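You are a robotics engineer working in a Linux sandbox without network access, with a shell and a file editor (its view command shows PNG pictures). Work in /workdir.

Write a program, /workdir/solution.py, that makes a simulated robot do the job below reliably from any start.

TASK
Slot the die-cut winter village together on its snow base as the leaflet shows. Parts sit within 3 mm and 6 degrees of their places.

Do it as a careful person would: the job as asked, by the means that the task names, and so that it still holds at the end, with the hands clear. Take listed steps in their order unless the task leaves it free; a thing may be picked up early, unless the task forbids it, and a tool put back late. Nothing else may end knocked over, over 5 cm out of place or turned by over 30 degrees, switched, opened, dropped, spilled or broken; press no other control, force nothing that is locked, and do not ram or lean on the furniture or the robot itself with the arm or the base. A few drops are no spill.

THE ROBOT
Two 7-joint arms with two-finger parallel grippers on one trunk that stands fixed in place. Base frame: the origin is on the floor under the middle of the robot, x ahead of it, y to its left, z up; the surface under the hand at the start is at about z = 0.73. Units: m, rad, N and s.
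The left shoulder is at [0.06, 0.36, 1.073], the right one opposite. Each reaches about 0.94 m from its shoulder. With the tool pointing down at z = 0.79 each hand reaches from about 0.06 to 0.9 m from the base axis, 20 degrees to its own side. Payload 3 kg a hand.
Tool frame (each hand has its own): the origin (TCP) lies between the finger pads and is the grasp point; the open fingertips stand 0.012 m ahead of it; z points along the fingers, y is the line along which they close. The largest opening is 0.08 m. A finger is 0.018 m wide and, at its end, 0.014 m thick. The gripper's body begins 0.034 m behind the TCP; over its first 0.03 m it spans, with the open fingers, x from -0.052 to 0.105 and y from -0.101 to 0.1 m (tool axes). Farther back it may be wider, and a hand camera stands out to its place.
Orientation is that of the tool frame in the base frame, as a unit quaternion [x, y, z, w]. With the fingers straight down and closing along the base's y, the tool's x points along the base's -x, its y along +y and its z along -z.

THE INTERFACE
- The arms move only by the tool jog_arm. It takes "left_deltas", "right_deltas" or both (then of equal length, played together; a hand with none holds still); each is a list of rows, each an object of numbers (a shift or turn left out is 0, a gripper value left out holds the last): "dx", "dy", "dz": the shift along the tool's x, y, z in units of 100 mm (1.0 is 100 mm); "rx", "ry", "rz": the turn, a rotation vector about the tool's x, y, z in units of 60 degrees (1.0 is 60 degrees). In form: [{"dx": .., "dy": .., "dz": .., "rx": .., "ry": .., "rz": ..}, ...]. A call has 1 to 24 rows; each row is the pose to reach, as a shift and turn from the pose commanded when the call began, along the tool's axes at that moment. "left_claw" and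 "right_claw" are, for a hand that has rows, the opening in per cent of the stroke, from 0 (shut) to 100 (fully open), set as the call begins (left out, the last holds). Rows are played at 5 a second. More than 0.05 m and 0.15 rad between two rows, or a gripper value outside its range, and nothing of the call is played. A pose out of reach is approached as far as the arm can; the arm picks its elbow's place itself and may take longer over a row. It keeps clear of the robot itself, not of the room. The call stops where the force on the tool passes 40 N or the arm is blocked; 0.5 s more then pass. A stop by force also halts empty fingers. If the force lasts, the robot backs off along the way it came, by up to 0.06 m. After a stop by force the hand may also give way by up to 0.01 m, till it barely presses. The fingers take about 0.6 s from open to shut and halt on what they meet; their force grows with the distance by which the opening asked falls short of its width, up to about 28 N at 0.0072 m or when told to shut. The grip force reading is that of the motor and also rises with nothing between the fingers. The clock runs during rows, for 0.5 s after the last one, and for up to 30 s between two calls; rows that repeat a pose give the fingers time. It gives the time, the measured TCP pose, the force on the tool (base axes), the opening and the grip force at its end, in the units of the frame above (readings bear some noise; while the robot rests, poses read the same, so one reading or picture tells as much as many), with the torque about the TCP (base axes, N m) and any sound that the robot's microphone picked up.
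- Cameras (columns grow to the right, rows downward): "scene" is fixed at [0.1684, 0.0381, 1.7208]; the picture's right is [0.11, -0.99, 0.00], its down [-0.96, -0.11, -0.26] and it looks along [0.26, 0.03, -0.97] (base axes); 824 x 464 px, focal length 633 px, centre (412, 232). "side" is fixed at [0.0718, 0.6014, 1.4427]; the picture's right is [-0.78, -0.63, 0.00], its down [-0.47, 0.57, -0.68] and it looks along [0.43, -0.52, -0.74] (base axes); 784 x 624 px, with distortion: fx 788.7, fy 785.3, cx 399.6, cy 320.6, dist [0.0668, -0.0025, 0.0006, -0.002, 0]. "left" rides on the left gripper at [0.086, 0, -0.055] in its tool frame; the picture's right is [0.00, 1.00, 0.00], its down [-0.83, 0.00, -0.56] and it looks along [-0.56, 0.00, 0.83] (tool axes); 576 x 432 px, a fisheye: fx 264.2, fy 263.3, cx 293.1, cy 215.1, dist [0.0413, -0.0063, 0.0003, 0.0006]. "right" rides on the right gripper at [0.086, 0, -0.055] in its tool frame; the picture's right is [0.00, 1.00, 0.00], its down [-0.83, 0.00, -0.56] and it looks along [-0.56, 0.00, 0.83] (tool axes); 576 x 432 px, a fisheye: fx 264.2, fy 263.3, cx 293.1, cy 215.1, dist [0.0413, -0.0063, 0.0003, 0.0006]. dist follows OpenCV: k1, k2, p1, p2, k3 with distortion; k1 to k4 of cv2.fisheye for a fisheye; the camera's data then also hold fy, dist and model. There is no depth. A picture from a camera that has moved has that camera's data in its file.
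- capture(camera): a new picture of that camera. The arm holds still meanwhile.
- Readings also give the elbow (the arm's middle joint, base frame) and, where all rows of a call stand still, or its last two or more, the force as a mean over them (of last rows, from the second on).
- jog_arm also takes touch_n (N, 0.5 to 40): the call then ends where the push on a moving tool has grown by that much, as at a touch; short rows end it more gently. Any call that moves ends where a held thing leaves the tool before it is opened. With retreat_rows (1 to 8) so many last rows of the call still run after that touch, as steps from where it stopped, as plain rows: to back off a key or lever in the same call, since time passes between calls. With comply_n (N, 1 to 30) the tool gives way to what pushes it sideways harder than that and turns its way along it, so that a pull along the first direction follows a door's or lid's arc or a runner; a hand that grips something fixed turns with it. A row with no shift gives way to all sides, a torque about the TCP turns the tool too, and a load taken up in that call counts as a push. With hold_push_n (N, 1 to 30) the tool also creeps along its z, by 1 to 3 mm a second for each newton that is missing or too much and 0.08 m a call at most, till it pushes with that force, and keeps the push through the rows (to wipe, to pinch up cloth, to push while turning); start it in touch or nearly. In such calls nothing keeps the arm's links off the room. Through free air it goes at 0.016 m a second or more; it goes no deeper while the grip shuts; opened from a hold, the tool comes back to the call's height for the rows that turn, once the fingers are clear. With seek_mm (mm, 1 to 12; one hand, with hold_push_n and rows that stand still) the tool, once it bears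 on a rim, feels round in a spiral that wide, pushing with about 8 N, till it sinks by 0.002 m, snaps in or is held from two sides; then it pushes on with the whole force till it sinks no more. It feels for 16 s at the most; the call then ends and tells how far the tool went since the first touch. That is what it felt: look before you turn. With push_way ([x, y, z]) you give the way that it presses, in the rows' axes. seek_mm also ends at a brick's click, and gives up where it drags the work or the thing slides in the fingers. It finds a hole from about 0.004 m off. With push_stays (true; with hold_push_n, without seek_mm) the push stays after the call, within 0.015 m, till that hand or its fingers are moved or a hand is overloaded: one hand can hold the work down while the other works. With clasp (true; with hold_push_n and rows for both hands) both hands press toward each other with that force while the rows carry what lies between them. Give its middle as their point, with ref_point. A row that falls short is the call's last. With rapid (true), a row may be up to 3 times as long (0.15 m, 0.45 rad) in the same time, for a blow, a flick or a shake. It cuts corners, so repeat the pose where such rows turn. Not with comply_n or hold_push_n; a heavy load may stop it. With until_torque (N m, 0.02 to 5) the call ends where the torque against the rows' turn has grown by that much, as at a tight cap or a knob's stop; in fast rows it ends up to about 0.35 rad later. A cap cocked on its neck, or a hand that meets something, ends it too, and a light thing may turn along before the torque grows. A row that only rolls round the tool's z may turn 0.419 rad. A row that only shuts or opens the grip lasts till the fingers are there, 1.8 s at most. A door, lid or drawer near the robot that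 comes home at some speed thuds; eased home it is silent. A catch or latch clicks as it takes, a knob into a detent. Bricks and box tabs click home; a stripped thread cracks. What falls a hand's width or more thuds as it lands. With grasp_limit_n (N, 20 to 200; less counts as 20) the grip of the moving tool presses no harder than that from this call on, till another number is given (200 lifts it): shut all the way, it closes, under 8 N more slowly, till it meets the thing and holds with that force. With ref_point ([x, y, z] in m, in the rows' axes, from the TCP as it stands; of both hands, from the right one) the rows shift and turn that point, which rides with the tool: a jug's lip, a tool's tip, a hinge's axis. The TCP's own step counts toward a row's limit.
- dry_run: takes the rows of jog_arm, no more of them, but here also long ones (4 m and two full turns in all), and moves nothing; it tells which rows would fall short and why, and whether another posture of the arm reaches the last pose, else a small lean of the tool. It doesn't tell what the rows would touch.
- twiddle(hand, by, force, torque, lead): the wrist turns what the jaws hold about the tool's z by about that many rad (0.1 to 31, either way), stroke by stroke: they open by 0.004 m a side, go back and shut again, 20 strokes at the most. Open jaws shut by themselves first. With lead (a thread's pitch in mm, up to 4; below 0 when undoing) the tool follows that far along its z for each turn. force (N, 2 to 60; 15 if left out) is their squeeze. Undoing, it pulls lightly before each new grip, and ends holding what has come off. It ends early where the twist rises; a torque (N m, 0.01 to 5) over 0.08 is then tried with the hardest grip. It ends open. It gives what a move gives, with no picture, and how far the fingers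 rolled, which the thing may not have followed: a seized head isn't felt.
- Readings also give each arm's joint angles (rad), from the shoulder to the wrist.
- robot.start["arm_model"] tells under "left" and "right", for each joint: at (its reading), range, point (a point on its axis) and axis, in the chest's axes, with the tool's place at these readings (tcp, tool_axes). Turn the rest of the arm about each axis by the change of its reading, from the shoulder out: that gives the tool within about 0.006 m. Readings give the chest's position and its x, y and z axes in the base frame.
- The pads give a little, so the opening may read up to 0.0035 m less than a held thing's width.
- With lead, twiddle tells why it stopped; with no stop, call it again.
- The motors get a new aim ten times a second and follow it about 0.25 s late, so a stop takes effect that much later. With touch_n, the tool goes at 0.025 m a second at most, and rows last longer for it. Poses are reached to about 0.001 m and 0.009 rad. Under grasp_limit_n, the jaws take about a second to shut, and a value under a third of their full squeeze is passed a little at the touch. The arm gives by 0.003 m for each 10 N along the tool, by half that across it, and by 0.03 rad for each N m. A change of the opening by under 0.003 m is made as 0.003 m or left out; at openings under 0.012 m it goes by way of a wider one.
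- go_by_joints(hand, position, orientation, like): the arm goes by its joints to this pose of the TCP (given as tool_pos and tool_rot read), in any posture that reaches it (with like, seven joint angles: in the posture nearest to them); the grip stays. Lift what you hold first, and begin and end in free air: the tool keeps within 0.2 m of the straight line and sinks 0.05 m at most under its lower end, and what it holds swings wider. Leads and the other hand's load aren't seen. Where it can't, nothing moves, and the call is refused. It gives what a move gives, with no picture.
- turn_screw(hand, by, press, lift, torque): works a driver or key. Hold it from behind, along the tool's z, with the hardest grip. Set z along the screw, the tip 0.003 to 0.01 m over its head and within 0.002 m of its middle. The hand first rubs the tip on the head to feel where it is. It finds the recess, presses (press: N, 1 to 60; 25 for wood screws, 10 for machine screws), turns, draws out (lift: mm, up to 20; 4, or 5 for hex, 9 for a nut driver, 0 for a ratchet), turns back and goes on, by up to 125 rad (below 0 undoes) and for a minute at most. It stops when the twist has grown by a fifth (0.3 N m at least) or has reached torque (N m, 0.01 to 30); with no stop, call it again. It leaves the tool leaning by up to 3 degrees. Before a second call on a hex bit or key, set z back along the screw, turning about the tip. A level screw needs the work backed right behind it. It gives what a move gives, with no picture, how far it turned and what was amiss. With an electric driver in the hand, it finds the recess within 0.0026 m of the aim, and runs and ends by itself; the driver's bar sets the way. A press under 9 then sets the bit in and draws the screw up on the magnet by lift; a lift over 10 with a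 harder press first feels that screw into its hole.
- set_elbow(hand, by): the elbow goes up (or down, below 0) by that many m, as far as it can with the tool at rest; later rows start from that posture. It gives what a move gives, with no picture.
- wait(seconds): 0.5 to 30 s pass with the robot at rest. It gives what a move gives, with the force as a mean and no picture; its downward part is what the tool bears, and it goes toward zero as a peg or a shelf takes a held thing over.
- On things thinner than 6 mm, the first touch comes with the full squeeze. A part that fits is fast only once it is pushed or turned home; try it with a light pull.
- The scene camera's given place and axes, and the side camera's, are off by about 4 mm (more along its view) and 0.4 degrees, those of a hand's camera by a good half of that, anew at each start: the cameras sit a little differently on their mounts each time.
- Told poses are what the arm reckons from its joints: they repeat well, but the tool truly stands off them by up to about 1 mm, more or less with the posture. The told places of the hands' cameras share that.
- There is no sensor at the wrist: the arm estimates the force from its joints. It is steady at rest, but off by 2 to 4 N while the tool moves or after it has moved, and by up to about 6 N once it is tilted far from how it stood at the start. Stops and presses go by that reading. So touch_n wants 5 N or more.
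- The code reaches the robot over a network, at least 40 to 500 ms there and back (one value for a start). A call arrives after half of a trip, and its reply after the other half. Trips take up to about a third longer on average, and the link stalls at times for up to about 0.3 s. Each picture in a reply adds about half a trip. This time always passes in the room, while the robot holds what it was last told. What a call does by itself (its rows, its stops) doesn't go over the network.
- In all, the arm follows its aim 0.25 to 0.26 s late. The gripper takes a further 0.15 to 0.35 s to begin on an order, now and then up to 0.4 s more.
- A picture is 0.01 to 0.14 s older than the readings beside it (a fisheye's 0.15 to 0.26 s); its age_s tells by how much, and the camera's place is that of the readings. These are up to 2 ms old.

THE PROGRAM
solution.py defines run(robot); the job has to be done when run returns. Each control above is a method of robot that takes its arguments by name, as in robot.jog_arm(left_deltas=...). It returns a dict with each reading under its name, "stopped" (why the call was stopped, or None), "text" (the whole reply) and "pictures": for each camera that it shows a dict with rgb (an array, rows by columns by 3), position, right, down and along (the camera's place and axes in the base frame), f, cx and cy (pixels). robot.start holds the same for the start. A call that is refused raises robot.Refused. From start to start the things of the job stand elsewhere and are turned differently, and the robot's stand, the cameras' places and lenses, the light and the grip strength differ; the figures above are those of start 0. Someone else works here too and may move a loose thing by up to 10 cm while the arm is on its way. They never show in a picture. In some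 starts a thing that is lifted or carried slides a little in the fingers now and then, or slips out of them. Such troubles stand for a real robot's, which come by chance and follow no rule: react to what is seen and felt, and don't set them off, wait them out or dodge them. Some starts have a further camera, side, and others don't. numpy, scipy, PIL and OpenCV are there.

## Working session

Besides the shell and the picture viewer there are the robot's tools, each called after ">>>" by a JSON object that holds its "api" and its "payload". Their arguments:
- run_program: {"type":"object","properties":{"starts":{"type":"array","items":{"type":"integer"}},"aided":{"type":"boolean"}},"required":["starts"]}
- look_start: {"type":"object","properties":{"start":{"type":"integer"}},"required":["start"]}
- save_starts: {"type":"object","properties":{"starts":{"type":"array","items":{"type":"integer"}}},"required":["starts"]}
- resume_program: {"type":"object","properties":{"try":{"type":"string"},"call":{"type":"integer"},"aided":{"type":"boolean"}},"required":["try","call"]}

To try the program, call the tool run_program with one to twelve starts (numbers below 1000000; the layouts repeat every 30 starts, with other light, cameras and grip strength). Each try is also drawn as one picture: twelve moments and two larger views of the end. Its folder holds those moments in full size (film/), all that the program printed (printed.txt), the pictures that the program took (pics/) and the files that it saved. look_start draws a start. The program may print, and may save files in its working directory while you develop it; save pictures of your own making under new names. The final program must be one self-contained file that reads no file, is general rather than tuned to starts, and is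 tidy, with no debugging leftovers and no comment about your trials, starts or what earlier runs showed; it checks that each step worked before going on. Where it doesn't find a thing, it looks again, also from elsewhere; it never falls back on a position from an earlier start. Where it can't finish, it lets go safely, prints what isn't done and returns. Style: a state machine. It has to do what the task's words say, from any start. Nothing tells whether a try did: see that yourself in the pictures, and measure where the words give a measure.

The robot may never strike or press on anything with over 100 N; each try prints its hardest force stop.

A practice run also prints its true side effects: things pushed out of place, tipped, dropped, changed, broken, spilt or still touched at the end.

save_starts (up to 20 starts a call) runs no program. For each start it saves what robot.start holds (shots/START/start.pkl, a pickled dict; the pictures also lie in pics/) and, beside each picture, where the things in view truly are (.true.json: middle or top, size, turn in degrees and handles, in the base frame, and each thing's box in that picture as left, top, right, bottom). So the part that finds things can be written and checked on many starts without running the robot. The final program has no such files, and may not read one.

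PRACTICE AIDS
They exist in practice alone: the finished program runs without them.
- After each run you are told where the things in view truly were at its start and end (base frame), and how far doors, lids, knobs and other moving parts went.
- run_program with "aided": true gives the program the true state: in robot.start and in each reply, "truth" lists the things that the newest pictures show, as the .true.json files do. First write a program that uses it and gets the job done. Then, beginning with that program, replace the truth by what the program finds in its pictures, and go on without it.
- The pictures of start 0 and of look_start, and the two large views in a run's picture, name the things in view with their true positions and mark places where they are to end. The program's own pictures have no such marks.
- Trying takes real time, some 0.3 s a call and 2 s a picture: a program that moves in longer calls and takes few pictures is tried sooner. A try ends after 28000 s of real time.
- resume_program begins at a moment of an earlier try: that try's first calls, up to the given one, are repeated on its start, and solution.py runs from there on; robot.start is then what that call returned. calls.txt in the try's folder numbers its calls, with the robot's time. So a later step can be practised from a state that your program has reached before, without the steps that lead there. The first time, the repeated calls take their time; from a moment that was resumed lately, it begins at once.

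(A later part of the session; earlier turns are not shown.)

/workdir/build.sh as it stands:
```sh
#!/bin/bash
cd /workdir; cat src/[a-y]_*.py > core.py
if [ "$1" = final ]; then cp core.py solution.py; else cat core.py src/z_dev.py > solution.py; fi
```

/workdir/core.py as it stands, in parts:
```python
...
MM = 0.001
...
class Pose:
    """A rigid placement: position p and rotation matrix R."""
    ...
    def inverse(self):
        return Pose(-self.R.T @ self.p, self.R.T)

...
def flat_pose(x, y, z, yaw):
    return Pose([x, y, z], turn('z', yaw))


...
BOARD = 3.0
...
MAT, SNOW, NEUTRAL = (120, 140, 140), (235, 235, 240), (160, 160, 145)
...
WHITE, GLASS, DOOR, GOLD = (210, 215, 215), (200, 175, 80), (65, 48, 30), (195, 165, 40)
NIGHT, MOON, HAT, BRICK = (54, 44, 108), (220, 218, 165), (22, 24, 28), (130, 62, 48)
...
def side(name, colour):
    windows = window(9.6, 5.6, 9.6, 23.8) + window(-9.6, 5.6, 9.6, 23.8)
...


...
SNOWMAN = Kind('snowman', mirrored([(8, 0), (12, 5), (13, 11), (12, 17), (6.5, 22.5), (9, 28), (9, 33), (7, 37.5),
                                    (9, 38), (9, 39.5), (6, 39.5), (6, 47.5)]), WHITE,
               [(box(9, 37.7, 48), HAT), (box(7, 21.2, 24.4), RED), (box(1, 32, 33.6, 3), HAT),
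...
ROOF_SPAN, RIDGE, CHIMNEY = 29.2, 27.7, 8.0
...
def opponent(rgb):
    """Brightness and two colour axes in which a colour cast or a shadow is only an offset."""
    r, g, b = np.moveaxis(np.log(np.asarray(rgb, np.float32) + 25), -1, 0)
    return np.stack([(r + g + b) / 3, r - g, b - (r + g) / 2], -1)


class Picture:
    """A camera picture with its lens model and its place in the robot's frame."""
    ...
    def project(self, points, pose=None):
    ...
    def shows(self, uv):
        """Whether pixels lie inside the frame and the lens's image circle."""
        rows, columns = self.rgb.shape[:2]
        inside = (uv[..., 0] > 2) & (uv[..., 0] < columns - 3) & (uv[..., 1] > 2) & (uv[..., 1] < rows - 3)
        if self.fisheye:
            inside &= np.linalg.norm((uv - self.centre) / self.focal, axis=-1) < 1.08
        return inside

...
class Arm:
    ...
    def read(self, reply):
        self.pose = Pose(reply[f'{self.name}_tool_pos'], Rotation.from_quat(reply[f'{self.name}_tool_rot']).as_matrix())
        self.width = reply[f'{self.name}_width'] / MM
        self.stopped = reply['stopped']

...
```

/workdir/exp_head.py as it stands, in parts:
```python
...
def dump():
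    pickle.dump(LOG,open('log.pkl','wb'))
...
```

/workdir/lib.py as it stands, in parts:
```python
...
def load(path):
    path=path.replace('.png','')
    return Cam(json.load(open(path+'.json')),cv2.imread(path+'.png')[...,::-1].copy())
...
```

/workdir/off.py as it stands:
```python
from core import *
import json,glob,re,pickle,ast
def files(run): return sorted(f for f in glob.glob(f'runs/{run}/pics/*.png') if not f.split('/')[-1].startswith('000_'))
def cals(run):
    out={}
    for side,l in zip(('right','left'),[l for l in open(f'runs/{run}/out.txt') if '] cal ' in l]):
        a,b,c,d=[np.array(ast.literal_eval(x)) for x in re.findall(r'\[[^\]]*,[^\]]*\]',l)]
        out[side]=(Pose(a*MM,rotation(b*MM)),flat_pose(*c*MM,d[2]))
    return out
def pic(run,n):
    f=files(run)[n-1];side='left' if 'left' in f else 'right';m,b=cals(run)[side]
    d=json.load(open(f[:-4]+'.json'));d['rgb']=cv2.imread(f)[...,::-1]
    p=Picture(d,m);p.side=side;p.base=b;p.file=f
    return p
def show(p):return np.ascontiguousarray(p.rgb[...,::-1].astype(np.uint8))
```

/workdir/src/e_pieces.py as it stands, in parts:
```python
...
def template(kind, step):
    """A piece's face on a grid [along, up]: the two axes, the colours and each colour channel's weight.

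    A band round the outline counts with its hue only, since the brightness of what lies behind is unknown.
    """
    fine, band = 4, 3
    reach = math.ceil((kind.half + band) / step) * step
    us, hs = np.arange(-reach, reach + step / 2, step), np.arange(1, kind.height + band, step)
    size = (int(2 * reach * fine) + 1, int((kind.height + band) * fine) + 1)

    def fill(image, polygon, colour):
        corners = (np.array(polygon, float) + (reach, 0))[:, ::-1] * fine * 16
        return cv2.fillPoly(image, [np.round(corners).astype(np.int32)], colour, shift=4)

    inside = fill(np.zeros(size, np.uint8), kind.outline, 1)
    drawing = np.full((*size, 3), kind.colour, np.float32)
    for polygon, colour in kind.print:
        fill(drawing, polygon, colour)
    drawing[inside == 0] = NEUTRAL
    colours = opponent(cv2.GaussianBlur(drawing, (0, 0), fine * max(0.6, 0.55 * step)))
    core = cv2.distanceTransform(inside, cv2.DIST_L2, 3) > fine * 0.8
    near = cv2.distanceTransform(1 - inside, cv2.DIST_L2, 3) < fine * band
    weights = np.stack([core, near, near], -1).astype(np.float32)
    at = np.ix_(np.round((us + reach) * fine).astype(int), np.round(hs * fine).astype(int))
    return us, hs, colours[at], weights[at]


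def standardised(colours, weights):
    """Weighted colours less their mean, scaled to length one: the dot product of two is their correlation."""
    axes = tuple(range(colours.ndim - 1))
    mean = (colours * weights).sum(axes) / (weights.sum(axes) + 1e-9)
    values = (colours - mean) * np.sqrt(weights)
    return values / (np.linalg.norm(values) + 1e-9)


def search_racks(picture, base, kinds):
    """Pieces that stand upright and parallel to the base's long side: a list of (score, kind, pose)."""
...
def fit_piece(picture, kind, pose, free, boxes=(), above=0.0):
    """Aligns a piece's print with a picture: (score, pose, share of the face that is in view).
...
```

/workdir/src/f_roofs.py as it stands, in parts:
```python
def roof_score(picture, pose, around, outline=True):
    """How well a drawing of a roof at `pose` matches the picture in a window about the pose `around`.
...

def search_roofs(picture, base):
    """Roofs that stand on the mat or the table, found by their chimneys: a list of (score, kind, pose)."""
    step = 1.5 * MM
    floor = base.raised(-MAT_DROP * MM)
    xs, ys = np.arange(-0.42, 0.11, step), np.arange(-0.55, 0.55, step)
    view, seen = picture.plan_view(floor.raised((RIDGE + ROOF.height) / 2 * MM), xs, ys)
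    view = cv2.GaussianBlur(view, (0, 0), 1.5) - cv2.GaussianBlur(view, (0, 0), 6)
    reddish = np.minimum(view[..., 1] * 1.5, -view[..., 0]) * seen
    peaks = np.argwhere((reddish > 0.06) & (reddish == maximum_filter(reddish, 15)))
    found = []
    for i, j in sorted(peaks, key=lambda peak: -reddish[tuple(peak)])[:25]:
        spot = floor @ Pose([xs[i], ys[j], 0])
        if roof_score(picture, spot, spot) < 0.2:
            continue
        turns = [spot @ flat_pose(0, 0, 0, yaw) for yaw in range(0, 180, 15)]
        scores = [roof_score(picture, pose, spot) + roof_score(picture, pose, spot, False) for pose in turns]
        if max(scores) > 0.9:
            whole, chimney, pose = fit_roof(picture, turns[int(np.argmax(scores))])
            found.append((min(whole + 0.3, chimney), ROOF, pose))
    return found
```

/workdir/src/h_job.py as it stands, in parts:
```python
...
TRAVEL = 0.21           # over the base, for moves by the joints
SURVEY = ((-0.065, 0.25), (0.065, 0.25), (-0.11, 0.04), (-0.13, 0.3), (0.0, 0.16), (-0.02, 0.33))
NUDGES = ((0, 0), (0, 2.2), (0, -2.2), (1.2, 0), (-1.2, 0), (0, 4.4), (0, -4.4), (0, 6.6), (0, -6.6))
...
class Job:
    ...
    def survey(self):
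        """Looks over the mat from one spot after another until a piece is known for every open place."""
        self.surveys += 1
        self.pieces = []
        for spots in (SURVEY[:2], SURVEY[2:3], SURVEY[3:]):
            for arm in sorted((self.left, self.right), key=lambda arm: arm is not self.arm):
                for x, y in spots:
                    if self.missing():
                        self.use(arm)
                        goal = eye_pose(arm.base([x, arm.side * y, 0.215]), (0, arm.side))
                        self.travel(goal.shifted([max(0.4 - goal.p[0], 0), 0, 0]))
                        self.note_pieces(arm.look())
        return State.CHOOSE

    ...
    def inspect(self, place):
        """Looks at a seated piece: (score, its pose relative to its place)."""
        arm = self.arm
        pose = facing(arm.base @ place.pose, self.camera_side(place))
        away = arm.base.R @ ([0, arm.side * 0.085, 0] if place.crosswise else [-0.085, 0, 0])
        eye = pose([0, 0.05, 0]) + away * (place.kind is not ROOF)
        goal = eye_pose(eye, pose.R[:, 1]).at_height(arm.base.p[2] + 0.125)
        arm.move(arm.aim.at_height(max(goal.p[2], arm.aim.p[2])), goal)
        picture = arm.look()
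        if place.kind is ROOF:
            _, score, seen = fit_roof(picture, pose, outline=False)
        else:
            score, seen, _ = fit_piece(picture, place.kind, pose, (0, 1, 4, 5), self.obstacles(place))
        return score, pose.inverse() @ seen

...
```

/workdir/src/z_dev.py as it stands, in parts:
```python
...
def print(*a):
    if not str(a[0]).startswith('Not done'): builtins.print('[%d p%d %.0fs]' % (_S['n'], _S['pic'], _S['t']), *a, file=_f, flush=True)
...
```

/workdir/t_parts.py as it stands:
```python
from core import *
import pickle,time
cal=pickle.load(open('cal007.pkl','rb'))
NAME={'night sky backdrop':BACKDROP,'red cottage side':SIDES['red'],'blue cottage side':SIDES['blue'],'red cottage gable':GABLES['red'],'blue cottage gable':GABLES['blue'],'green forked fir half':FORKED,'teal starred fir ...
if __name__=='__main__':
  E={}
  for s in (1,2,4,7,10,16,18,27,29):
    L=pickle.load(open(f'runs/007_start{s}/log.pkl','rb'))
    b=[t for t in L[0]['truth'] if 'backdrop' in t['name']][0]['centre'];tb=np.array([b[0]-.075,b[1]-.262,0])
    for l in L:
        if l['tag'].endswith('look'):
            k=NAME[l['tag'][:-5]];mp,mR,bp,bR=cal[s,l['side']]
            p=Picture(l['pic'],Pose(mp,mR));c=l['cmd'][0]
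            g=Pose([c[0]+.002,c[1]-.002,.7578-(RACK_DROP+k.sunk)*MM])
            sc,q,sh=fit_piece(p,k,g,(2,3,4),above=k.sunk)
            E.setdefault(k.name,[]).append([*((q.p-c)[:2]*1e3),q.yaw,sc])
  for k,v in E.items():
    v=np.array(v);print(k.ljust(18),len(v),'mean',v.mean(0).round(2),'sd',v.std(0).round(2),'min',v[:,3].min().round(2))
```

View /workdir/v/a.png

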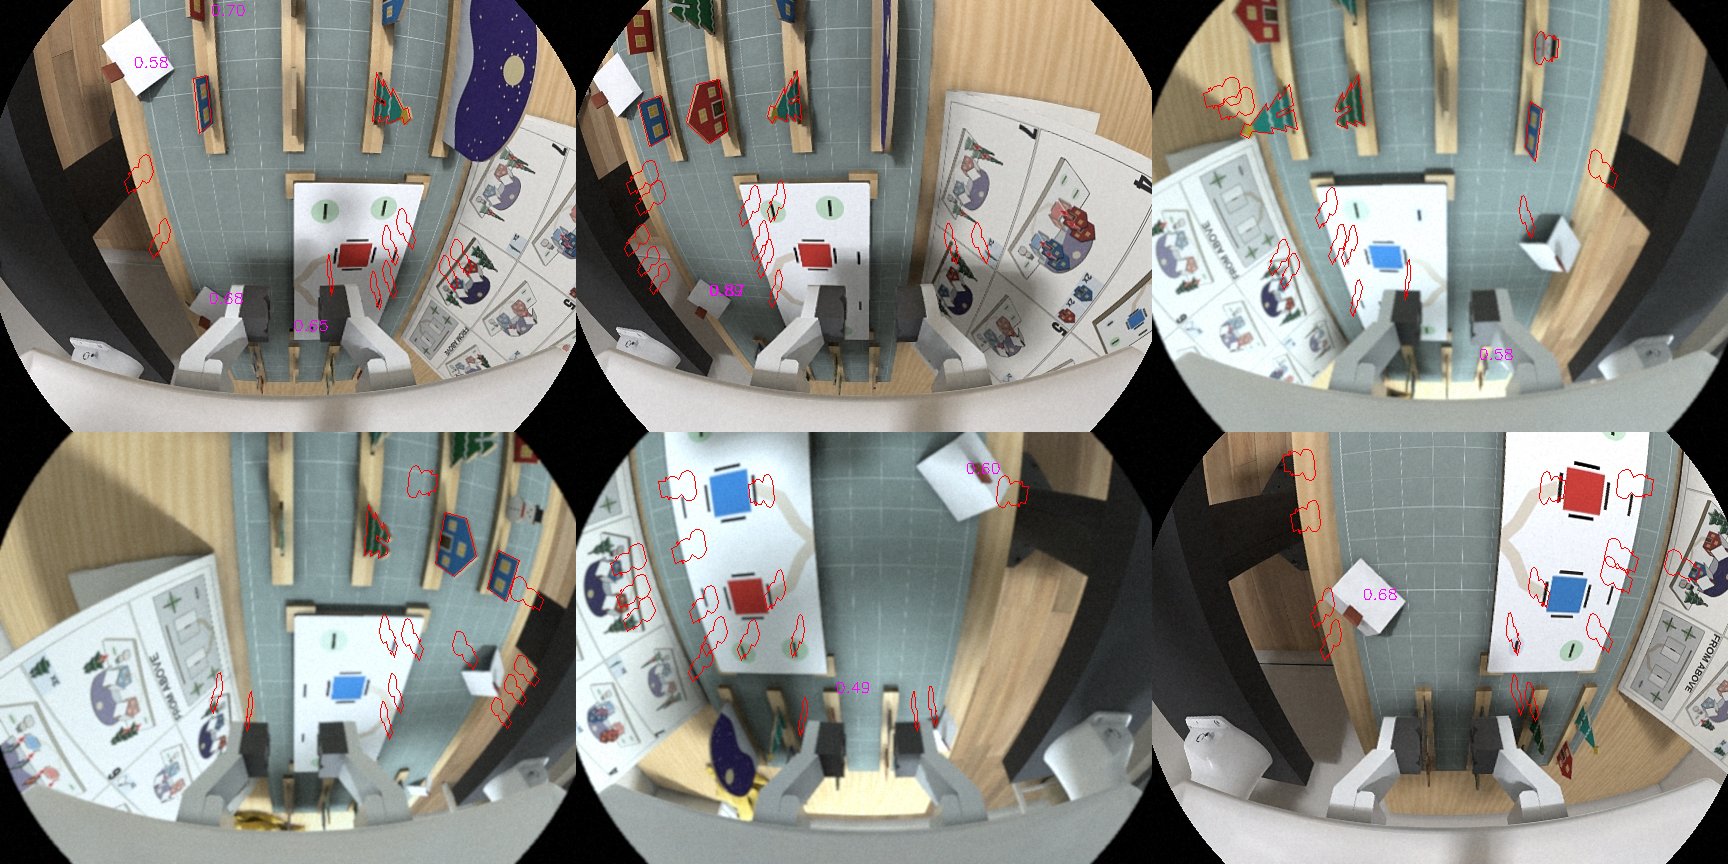

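```bash
cd /workdir; python - <<'E'
s=open('src/e_pieces.py').read()
s=s.replace("""    A band round the outline counts with its hue only, since the brightness of what lies behind is unknown.
""","""    A band round the outline counts with its hue only, since the brightness of what lies behind is unknown.
    A white piece has no such band, and the little colour that it has counts for more.
""")
s=s.replace("""    weights = np.stack([core, near, near], -1).astype(np.float32)
""","""    channels = [0.12 * core, 2 * core, 0.3 * core] if kind.colour == WHITE else [core, near, near]
    weights = np.stack(channels, -1).astype(np.float32)
""")
open('src/e_pieces.py','w').write(s)
s=open('src/f_roofs.py').read()
a=s.index("def search_roofs")
s='''
def roof_scores(picture, pose):
    """How well a roof at `pose` matches a picture: (its outline against a darker ground, its chimney's hue)."""
    def corners(half_x, half_y, *heights):
        return [(x, y, z) for x in (-half_x, half_x) for y in (-half_y, half_y) for z in heights]

    panels = [[(x, y, z) for x, z in ((span, 1), (0, RIDGE)) for y in (-ROOF.half, ROOF.half)]
              for span in (-ROOF_SPAN, ROOF_SPAN)]
    chimney = corners(BOARD / 2 - 0.2, CHIMNEY - 0.2, RIDGE, ROOF.height)
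    shapes = [picture.project(pose(np.array(shape) * MM)) for shape in (*panels, chimney)]
    low = np.maximum(np.floor(np.concatenate(shapes).min(0)) - 6, 0).astype(int)
    high = np.minimum(np.ceil(np.concatenate(shapes).max(0)) + 6, picture.rgb.shape[1::-1]).astype(int)
    if (high - low).min() < 16 or not picture.shows(shapes[2]).all():
        return 0.0, 0.0

    def cover(*outlines, fine=4):
        mask = np.zeros(((high - low) * fine)[::-1], np.uint8)
        for outline in outlines:
            pixels = np.round(((outline - low + 0.5) * fine - 0.5) * 16).astype(np.int32)
            cv2.fillConvexPoly(mask, cv2.convexHull(pixels), 255, shift=4)
        return cv2.resize(mask, tuple(map(int, high - low)), interpolation=cv2.INTER_AREA) / np.float32(255)

    def blurred(image, width):
        return cv2.GaussianBlur(image, (0, 0), width)

    roof, brick = cover(*shapes), cover(shapes[2])
    drawing = MAT + roof[..., None] * np.subtract(WHITE, MAT) + brick[..., None] * np.subtract(BRICK, WHITE)
    drawn = blurred(opponent(blurred(drawing, 0.9)), 1.2)
    seen = picture.smooth[low[1]:high[1], low[0]:high[0]]
    shown = picture.shows(np.stack(np.meshgrid(np.arange(low[0], high[0]), np.arange(low[1], high[1])), -1))
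    around, inside = np.minimum(blurred(roof, 2.5) * 8, 1), blurred(roof, 1) ** 4
    beside = np.minimum(blurred(brick, 4) * 30, 1) * inside
    supports = (np.stack([around, 6 * inside, 3 * inside], -1), beside[..., None] * (0.1, 6, 2))
    return tuple(float((standardised(drawn, weights) * standardised(seen, weights)).sum())
                 for weights in (support * shown[..., None] for support in supports))


def fit_roof(picture, pose, outline=1.0):
    """Aligns a level roof with a picture, its outline weighing as given: (outline score, chimney score, pose)."""
    def moved(x):
        return pose @ flat_pose(x[0] * MM, x[1] * MM, 0, x[2] * 3)

    fit = minimize(lambda x: -np.dot(roof_scores(picture, moved(x)), (outline, 1)), np.zeros(3), method='Nelder-Mead',
                   options={'initial_simplex': np.vstack([np.zeros(3), np.eye(3) * 2]), 'xatol': 0.1, 'fatol': 0.01})
    return (*roof_scores(picture, moved(fit.x)), moved(fit.x))


'''+s[a:]
a=s.index("        if roof_score(picture, spot, spot)")
s=s[:a]+'''        turns = [spot @ flat_pose(0, 0, 0, yaw) for yaw in range(0, 180, 15)]
        scores = [sum(roof_scores(picture, pose)) for pose in turns]
        if max(scores) > 0.9:
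            outline, chimney, pose = fit_roof(picture, turns[int(np.argmax(scores))])
            found.append((min(outline + 0.25, chimney), ROOF, pose))
    return found

'''
open('src/f_roofs.py','w').write(s)
s=open('src/h_job.py').read()
s=s.replace("SURVEY = ((-0.065, 0.25), (0.065, 0.25), (-0.11, 0.04), (-0.13, 0.3), (0.0, 0.16), (-0.02, 0.33))",
"SURVEY = (((-0.1, 0.35, 0.26), (0.07, 0.34, 0.22)), ((-0.13, 0.12, 0.24),),\n          ((-0.17, 0.41, 0.24), (0.0, 0.3, 0.2), (-0.04, 0.22, 0.22)))")
s=s.replace("for spots in (SURVEY[:2], SURVEY[2:3], SURVEY[3:]):","for spots in SURVEY:").replace("for x, y in spots:","for x, y, z in spots:").replace("arm.base([x, arm.side * y, 0.215])","arm.base([x, arm.side * y, z])")
s=s.replace("fit_roof(picture, pose, outline=False)","fit_roof(picture, pose, outline=0)")
open('src/h_job.py','w').write(s)
E
./build.sh; python - <<'E'
from off import *
import time
for run in('009_start2','009_start4'):
  for n in range(11,23):
    p=pic(run,n);F=[];t=time.time()
    for s0,k,q in search_racks(p,p.base,[SNOWMAN]):
        s,q,sh=fit_piece(p,k,q,(3,4),(),k.sunk)
        if s>.6:F.append('%.2f(%d %d)'%(s,*p.base.inverse()(q.p)[:2]*1e3))
    R=['%.2f,%.2f(%d %d)'%(*roof_scores(p,q),*p.base.inverse()(q.p)[:2]*1e3) for s,k,q in search_roofs(p,p.base) if s>.55]
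    print(n,p.side[0],*F,'| roofs',*R,round(time.time()-t,1))
E
python t_parts.py | tail -1
```

```text
11 l | roofs 0.56,0.58(-128 285) 0.68,0.98(-188 -56) 0.85,0.96(-12 79) 0.73,0.89(-205 256) 0.68,0.98(-188 -56) 0.49,0.90(56 -234) 0.78,0.86(2 81) 0.50,0.90(56 -236) 0.47,0.74(-126 -271) 0.40,0.73(-63 -124) 0.33,0.82(90 82) 0.31,0.79(90 107) 0.31,0.81(90 73) 0.50,0.64(51 296) 1.9
12 l | roofs 0.69,0.82(-113 286) 0.57,0.85(-52 236) 0.77,0.86(3 81) 0.85,0.95(18 79) 0.51,0.86(-51 208) 0.96,0.99(-187 -56) 0.96,0.99(-188 -57) 0.37,0.69(67 -78) 1.8
13 r 0.69(-135 -261) | roofs 0.64,0.84(60 -285) 0.54,0.73(76 -292) 0.52,0.69(-125 241) 0.79,0.92(-189 -56) 0.34,0.82(92 -96) 0.33,0.80(92 -121) 0.46,0.73(-63 124) 0.32,0.86(91 -26) 0.34,0.84(91 -59) 1.5
14 r | roofs 0.82,0.89(-190 -56) 0.44,0.71(68 84) 0.54,0.75(-44 230) 0.40,0.81(74 125) 0.63,0.91(-109 118) 0.50,0.87(-172 -32) 1.1
15 r | roofs 0.89,0.99(-188 -58) 0.74,0.78(-18 28) 0.47,0.67(-68 178) 0.33,0.87(-69 145) 0.36,0.88(-10 143) 0.63,0.86(-131 141) 0.34,0.85(44 187) 0.39,0.88(50 145) 0.33,0.86(43 243) 0.34,0.87(43 217) 1.8
16 l | roofs 0.92,0.99(-188 -57) 0.52,0.89(57 -260) 0.42,0.77(76 -323) 0.52,0.81(77 -299) 0.43,0.87(56 -285) 0.34,0.92(-71 -145) 0.33,0.75(-75 -105) 0.46,0.91(-11 -144) 0.34,0.82(43 -184) 0.35,0.66(-131 -290) 0.32,0.88(84 -47) 0.36,0.90(85 -86) 0.44,0.89(49 -146) 1.7
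17 l | roofs 0.63,0.82(-209 257) 0.39,0.95(-189 -64) 0.79,0.97(-18 80) 0.79,0.97(-18 81) 0.47,0.65(-65 230) 0.77,0.96(-5 83) 0.40,0.78(40 248) 0.41,0.77(41 247) 1.7
18 l | roofs 0.52,0.55(-59 198) 0.94,0.98(-188 -57) 0.30,0.71(73 -306) 0.36,0.66(69 -282) 0.39,0.72(65 -256) 0.53,0.86(2 -129) 0.51,0.92(-118 -128) 0.43,0.62(-111 174) 1.2
19 l | roofs 0.41,0.71(-66 203) 0.85,0.97(-7 86) 0.40,0.93(-190 -49) 0.86,0.98(-201 261) 0.42,0.65(-64 230) 0.47,0.81(-121 -254) 0.49,0.75(64 -240) 0.65,0.86(0 -110) 0.44,0.82(50 170) 0.53,0.77(-55 -105) 0.37,0.74(-45 169) 0.36,0.72(98 128) 0.49,0.74(60 -115) 1.9
20 r | roofs 0.47,0.84(55 -288) 0.46,0.87(55 -319) 0.50,0.79(78 -290) 0.88,0.97(-11 8) 0.89,0.97(-12 7) 0.89,0.97(-12 7) 0.43,0.66(-66 227) 0.44,0.62(-71 169) 0.32,0.74(42 -249) 1.5
21 r | roofs 0.64,0.95(-64 224) 0.85,0.93(10 14) 0.86,0.94(-3 14) 0.85,0.96(-189 -57) 0.48,0.66(-112 -176) 0.49,0.82(3 129) 0.66,0.90(-116 128) 0.45,0.70(101 97) 0.39,0.67(102 72) 1.4
22 r 0.75(-135 -262) | roofs 0.77,0.97(-5 1) 0.44,0.66(76 -319) 0.51,0.77(-117 226) 0.72,0.81(-189 -56) 0.34,0.83(44 -173) 0.52,0.78(-57 108) 0.54,0.78(62 110) 0.47,0.77(96 -36) 1.4
11 l | roofs 0.47,0.68(-126 285) 0.86,0.96(-10 78) 0.79,0.86(3 79) 0.70,0.92(-192 269) 0.68,0.91(-193 -245) 0.50,0.88(57 -255) 0.44,0.70(-125 -271) 0.48,0.77(-61 -129) 0.32,0.64(-67 -87) 1.4
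12 l | roofs 0.56,0.82(-50 235) 0.50,0.86(-50 206) 0.86,0.95(18 77) 0.79,0.87(5 78) 0.74,0.98(-201 -234) 0.34,0.66(68 -87) 0.74,0.98(-200 -234) 1.4
13 r 0.83(-134 -261) | roofs 0.68,0.86(61 -284) 0.61,0.97(-192 274) 0.61,0.97(-192 275) 0.76,0.96(-194 -221) 0.58,0.76(-126 246) 0.46,0.72(-61 126) 0.47,0.82(-127 127) 1.2
14 r | roofs 0.65,0.92(-67 243) 0.65,0.92(-67 243) 0.66,0.97(-196 -221) 0.39,0.81(74 123) 0.49,0.85(-204 278) 1.2
15 r | roofs 0.44,0.65(-67 182) 0.51,0.90(-128 144) 0.37,0.87(-8 144) 0.44,0.90(52 146) 0.56,0.77(46 220) 0.54,0.77(46 212) 0.55,0.78(47 223) 0.55,0.77(46 225) 1.6
16 l | roofs 0.49,0.79(76 -301) 0.71,0.99(-196 -224) 0.46,0.85(58 -262) 0.71,0.92(-128 -145) 0.43,0.91(-7 -145) 0.35,0.90(-68 -146) 0.42,0.89(53 -146) 0.45,0.64(-192 -127) 1.4
17 l | roofs 0.42,0.66(-128 305) 0.81,0.96(-5 82) 0.78,0.97(-191 269) 0.83,0.96(0 82) 0.94,0.98(-196 -235) 0.37,0.74(-64 206) 0.47,0.75(-66 -124) 0.43,0.58(49 243) 0.34,0.83(-1 -117) 0.35,0.73(-69 -83) 1.6
18 l | roofs 0.55,0.70(-57 196) 0.77,0.99(-198 -228) 0.34,0.62(67 -256) 0.42,0.94(-120 -132) 0.52,0.85(2 -132) 1.1
19 l | roofs 0.39,0.71(-64 202) 0.82,0.97(-192 269) 0.87,0.97(-5 83) 0.44,0.63(-60 220) 0.87,0.97(-5 83) 0.42,0.77(-120 -268) 0.47,0.66(65 -240) 0.61,0.83(1 -115) 0.55,0.79(-54 -118) 0.42,0.81(52 169) 0.33,0.86(45 170) 0.38,0.58(-112 216) 1.9
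20 r 0.71(-134 -261) | roofs 0.50,0.64(-130 -327) 0.61,0.82(59 -288) 0.51,0.87(59 -318) 0.66,0.96(-192 275) 0.71,0.94(-194 -221) 0.47,0.63(-127 242) 0.41,0.64(-64 123) 1.4
21 r | roofs 0.64,0.95(-64 219) 0.84,0.91(11 15) 0.85,0.93(-4 15) 0.46,0.80(3 132) 0.33,0.89(-118 130) 1.1
22 r 0.89(-134 -262) | roofs 0.58,0.82(-121 242) 0.76,0.97(-6 6) 0.83,0.97(-8 4) 0.38,0.64(-61 218) 0.69,0.88(-194 -221) 0.48,0.74(-53 116) 0.44,0.65(1 118) 1.3
snowman            9 mean [-0.01 -0.01  0.06  0.87] sd [0.47 0.93 0.23 0.03] min 0.83
```

```bash
cd /workdir; python - <<'E'
s=open('src/f_roofs.py').read()
a=s.index("    return tuple(float((standardised");b=s.index("def fit_roof")
s=s[:a]+'''    outline, hue = (float((standardised(drawn, weights) * standardised(seen, weights)).sum())
                    for weights in (support * shown[..., None] for support in supports))
    tint = math.sqrt((inside * ((seen - drawn)[..., 1:] ** 2).sum(2)).sum() / (inside.sum() + 1e-9))
    return outline, hue, tint


'''+s[b:]
s=s.replace("return 0.0, 0.0\n","return 0.0, 0.0, 1.0\n").replace("(outline, 1))","(outline, 1, 0))").replace("scores = [sum(roof_scores(picture, pose))","scores = [sum(roof_scores(picture, pose)[:2])").replace("outline, chimney, pose = fit_roof","outline, chimney, tint, pose = fit_roof")
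open('src/f_roofs.py','w').write(s)
E
./build.sh; cat > t_roof2.py <<'E'
from off import *
from t_parts import cal
T=[];F=[]
TR={'009_start2':[(-188,-57),(-205,258)],'009_start4':[(-192,270),(-195,-223)],1:[(-116,-52),(-217,-38)],2:[(-187,-57),(-210,257)],4:[(-194,-222),(-193,269)],5:[(-197,-103),(-147,100)],7:[(-159,-75),(-201,92)],10:[(-191,-317),(-206,363)],16:[(-184,-52),(-129,91)],18:[(-167,-32),(-188,117)],27:[(-202,-259),(-175,104)],29:[(-178,-33),(-120,100)]}
def do(p,b,key):
    for s,k,q in search_roofs(p,b):
        x=b.inverse()(q.p)[:2]*1e3
        if (np.abs(x)<(85,160)).all():continue
        d=min(np.linalg.norm(x-t) for t in TR[key])
        (T if d<15 else F).append((*roof_scores(p,q),*x,d))
for run in('009_start2','009_start4'):
  for n in range(11,23):
    p=pic(run,n);do(p,p.base,run)
for s in (1,2,4,5,7,10,16,18,27,29):
    for l in pickle.load(open(f'runs/007_start{s}/log.pkl','rb')):
        if l['tag']=='front':
            mp,mR,bp,bR=cal[s,l['side']];do(Picture(l['pic'],Pose(mp,mR)),flat_pose(*bp,0),s)
T=np.array(T);F=np.array(F);pickle.dump((T,F),open('roofs.pkl','wb'))
np.set_printoptions(suppress=True,linewidth=150)
print(len(T),np.percentile(T[:,:3],[0,10,25,50,75,90,100],axis=0).round(2).T)
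print(len(F),np.percentile(F[:,:3],[0,10,25,50,75,90,100],axis=0).round(2).T)
g=lambda A:A[:,0]*.5+A[:,1]*.5-A[:,2]
print(np.sort(g(T))[:25].round(2));print(F[np.argsort(-g(F))[:10]].round(2),np.sort(g(F))[-10:].round(2))
E
python t_roof2.py
```

```text
81 [[0.39 0.59 0.71 0.81 0.88 0.93 0.96]
 [0.8  0.85 0.93 0.98 0.99 0.99 0.99]
 [0.03 0.04 0.05 0.07 0.1  0.13 0.17]]
381 [[0.19 0.31 0.38 0.47 0.53 0.64 0.72]
 [0.5  0.65 0.71 0.81 0.86 0.9  0.95]
 [0.07 0.14 0.16 0.19 0.24 0.31 0.48]]
[0.48 0.49 0.51 0.52 0.55 0.56 0.57 0.58 0.6  0.6  0.65 0.67 0.67 0.69 0.69 0.69 0.69 0.69 0.69 0.72 0.72 0.75 0.75 0.76 0.76]
[[   0.64    0.95    0.09  -64.33  224.93  144.51]
 [   0.68    0.91    0.09 -193.08 -245.12   22.21]
 [   0.72    0.93    0.16 -138.44 -141.93  100.82]
 [   0.65    0.92    0.12  -67.26  243.96  127.43]
 [   0.65    0.92    0.12  -67.32  243.98  127.37]
 [   0.71    0.93    0.15 -139.73 -141.19  112.54]
 [   0.71    0.92    0.16 -128.27 -145.8   102.04]
 [   0.64    0.95    0.14  -64.42  219.73  137.13]
 [   0.65    0.94    0.14 -139.3  -141.37  115.08]
 [   0.67    0.92    0.15   53.46 -299.17  299.68]] [0.64 0.65 0.66 0.66 0.67 0.67 0.67 0.67 0.71 0.71]
```

```bash
cd /workdir; ls; wc -l src/*; cat build.sh; cat src/a_head.py src/b_kit.py
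```

```text
an_slip.py
build.sh
bundle.py
cal007.pkl
calfit.py
core.py
exp_head.py
fit_004_start0.pkl
fit_004_start3.pkl
lib.py
off.py
pics
roofs.pkl
runs
shots
solution.py
src
start0
t_cal.py
t_ik.py
t_parts.py
t_post.py
t_roof.py
t_roof0.py
t_roof1.py
t_roof2.py
t_scene.py
t_sweep.py
t_tex.py
tex.pkl
util_montage.py
v
   61 src/a_head.py
  131 src/b_kit.py
   68 src/c_picture.py
  112 src/d_base.py
  138 src/e_pieces.py
   68 src/f_roofs.py
  144 src/g_arm.py
  343 src/h_job.py
   59 src/z_dev.py
 1124 total
#!/bin/bash
cd /workdir; cat src/[a-y]_*.py > core.py
if [ "$1" = final ]; then cp core.py solution.py; else cat core.py src/z_dev.py > solution.py; fi
"""Slots the die-cut winter village together on its snow base, in the leaflet's order."""
import math
from dataclasses import dataclass, field
from enum import Enum, auto
from functools import lru_cache

import cv2
import numpy as np
from scipy.ndimage import gaussian_filter1d, maximum_filter
from scipy.optimize import least_squares, minimize
from scipy.spatial.transform import Rotation

MM = 0.001
UP = np.array([0.0, 0.0, 1.0])


def turn(axis, degrees):
    return Rotation.from_euler(axis, degrees, degrees=True).as_matrix()


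def rotation(vector):
    return Rotation.from_rotvec(vector).as_matrix()


def rotvec(matrix):
    return Rotation.from_matrix(matrix).as_rotvec()


class Pose:
    """A rigid placement: position p and rotation matrix R."""

    def __init__(self, p=(0, 0, 0), R=np.eye(3)):
        self.p = np.array(p, float)
        self.R = np.array(R, float)

    def __matmul__(self, other):
        return Pose(self.p + self.R @ other.p, self.R @ other.R)

    def __call__(self, points):
        return np.asarray(points) @ self.R.T + self.p

    def inverse(self):
        return Pose(-self.R.T @ self.p, self.R.T)

    def shifted(self, by):
        return Pose(self.p + by, self.R)

    def raised(self, by):
        return Pose(self.p + UP * by, self.R)

    def at_height(self, z):
        return Pose([self.p[0], self.p[1], z], self.R)

    @property
    def yaw(self):
        return math.degrees(math.atan2(self.R[1, 0], self.R[0, 0]))


def flat_pose(x, y, z, yaw):
    return Pose([x, y, z], turn('z', yaw))


# ---------------------------------------------------------------- the kit, in millimetres
# The base's frame has x toward the backdrop, y to the left and its origin on the middle of its top.
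# A piece's frame has x across the board, y along it and its origin on the middle of its standing edge.

BASE_SIZE = (130, 280)
SQUARE = 36.2
COTTAGES = {'red': (4, 48), 'blue': (4, -48)}
BOARD = 3.0
TAB_DEPTH = 8.5
RACK_DROP = 2.2     # from the base's top down to a rack's top
MAT_DROP = 10.3     # from the base's top down to the mat

MAT, SNOW, NEUTRAL = (120, 140, 140), (235, 235, 240), (160, 160, 145)
RED, BLUE, GREEN, TEAL = (175, 45, 40), (45, 105, 175), (28, 85, 40), (35, 140, 125)
WHITE, GLASS, DOOR, GOLD = (210, 215, 215), (200, 175, 80), (65, 48, 30), (195, 165, 40)
NIGHT, MOON, HAT, BRICK = (54, 44, 108), (220, 218, 165), (22, 24, 28), (130, 62, 48)


def box(half, bottom, top, at=0.0):
    return [(at - half, bottom), (at + half, bottom), (at + half, top), (at - half, top)]


def oval(half, height, middle):
    t = np.linspace(0, 2 * np.pi, 48, endpoint=False)
    return np.stack([half * np.cos(t), middle + height * np.sin(t)], 1)


def mirrored(right_half):
    return [*right_half, *[(-u, h) for u, h in right_half[::-1]]]


def wave(half, middle, swing, period, phase=1):
    u = np.linspace(-half, half, 101)
    return np.stack([u, middle + phase * swing * np.cos(2 * np.pi * u / period)], 1)


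def garland(middle, swing, period):
    line = wave(22, middle, swing, period)
    return np.concatenate([line + (0, 1.2), line[::-1] - (0, 1.2)]), WHITE


def window(at, half, bottom, top):
    return [(box(half, bottom, top, at), WHITE), (box(half - 1, bottom + 1, top - 1, at), GLASS)]


@dataclass(eq=False)
class Kind:
    """A kind of piece: its outline, its ground colour and the shapes printed on both its faces."""
    name: str
    outline: list
    colour: tuple
    print: list
    sunk: float = 0.0       # how far its standing edge lies under the top of its rack
    half: float = field(init=False)
    height: float = field(init=False)

    def __post_init__(self):
        self.half, self.height = np.max(self.outline, 0)


def gable(name, colour):
    doors = [(box(7, 0, 21.4), WHITE), (box(5.6, 0, 19.3), DOOR)]
    windows = window(0, 5, 30.4, 41.6) + window(15.5, 4.2, 10.4, 22.8) + window(-15.5, 4.2, 10.4, 22.8)
    return Kind(name, mirrored([(24, 0), (24, 34), (0, 56)]), colour, doors + windows)


def side(name, colour):
    windows = window(9.6, 5.6, 9.6, 23.8) + window(-9.6, 5.6, 9.6, 23.8)
    return Kind(name, box(20.5, 0, 32), colour, windows)


FIR_TIERS = [(22, 0), (12, 20), (17.5, 20), (7.5, 40), (13, 40)]
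BACKDROP = Kind('backdrop', [(75, 0), *oval(75, 46, 46)[:25], (-75, 0)], NIGHT,
                [(oval(10.1, 10.1, 73.7), MOON), ([*wave(75, 20.7, 6.5, 87), (75, 0), (-75, 0)], WHITE)])
SNOWMAN = Kind('snowman', mirrored([(8, 0), (12, 5), (13, 11), (12, 17), (6.5, 22.5), (9, 28), (9, 33), (7, 37.5),
                                    (9, 38), (9, 39.5), (6, 39.5), (6, 47.5)]), WHITE,
               [(box(9, 37.7, 48), HAT), (box(7, 21.2, 24.4), RED), (box(1, 32, 33.6, 3), HAT),
                (box(1, 32, 33.6, -3), HAT), *[(box(0.8, h - 0.8, h + 0.8), HAT) for h in (6.6, 11.6, 16.6)]])
SIDES = {'red': side('red side', RED), 'blue': side('blue side', BLUE)}
GABLES = {'red': gable('red gable', RED), 'blue': gable('blue gable', BLUE)}
FORKED = Kind('forked fir half', mirrored([*FIR_TIERS, (5.5, 56), (3, 56), (1.6, 53), (1.6, 29)]), GREEN,
              [garland(2.8, 0.7, 7.3), garland(22.8, 0.7, 7.6), garland(42.4, 0.7, 11.3)])
STARRED = Kind('starred fir half', mirrored([(1.6, 29), (1.6, 0), *FIR_TIERS, (2.7, 65.3), (5.7, 71), (0, 78)]), TEAL,
               [garland(2.5, 1, 8.5), garland(22.1, 1, 8.5), garland(42.1, 1, 8.3), (box(6, 65.3, 78), GOLD)],
               sunk=TAB_DEPTH)
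ROOF = Kind('roof', box(29, 0, 41.5), WHITE, [])
BOARDS = (BACKDROP, SNOWMAN, *SIDES.values(), *GABLES.values(), FORKED, STARRED)

ROOF_SPAN, RIDGE, CHIMNEY = 29.2, 27.7, 8.0
ROOF_SEAT = 30.0    # height of a seated roof's eaves over the base


@dataclass(eq=False)
class Place:
    """Where a piece belongs on the base, and how the hand holds it so as to clear what stands there by then."""
    kind: Kind
    x: float
    y: float
    grip: float                 # the TCP's height on the piece
    slots: tuple = ()           # offset along the piece and length of each slot that takes a tab
    crosswise: bool = False
    z: float = 0.0
    aside: float = 0.0          # the TCP's offset along the piece, toward the hand's camera
    lean: float = 0.0           # the hand's lean in degrees, away from the base's middle
    detour: float = 0.0         # offset in x while the piece sinks past its neighbours' ends
    opening: float = 12.0       # of the fingers, to let go

    @property
    def pose(self):
        return flat_pose(self.x * MM, self.y * MM, self.z * MM, 90 if self.crosswise else 0)

    def __str__(self):
        return f'{self.kind.name} at ({self.x:g}, {self.y:g})'


WALL_SLOT = ((0, 24.4),)
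FIRS = ((26, 112), (26, -112), (-34, 108))
PLACES = [
    Place(BACKDROP, 53, 0, 86, ((45, 20.4), (-45, 20.4))),
    Place(SNOWMAN, -38, -106, 45, ((0, 13.4),)),
    *[Place(SIDES[colour], x, y + math.copysign(22.5, y * out), 30, WALL_SLOT, crosswise=True, aside=9)
      for colour, (x, y) in COTTAGES.items() for out in (1, -1)],
    *[Place(GABLES[colour], x + 22.5, y, 59, WALL_SLOT, lean=20, detour=2, opening=7)
      for colour, (x, y) in COTTAGES.items()],
    *[Place(GABLES[colour], x - 22.5, y, 58, WALL_SLOT, lean=9, detour=-2) for colour, (x, y) in COTTAGES.items()],
    *[Place(ROOF, x, y, 42.5, crosswise=True, z=ROOF_SEAT) for x, y in COTTAGES.values()],
    *[Place(FORKED, x, y, 52, ((0, 18.5),)) for x, y in FIRS],
    *[Place(STARRED, x, y, 72, crosswise=True) for x, y in FIRS],
]
```

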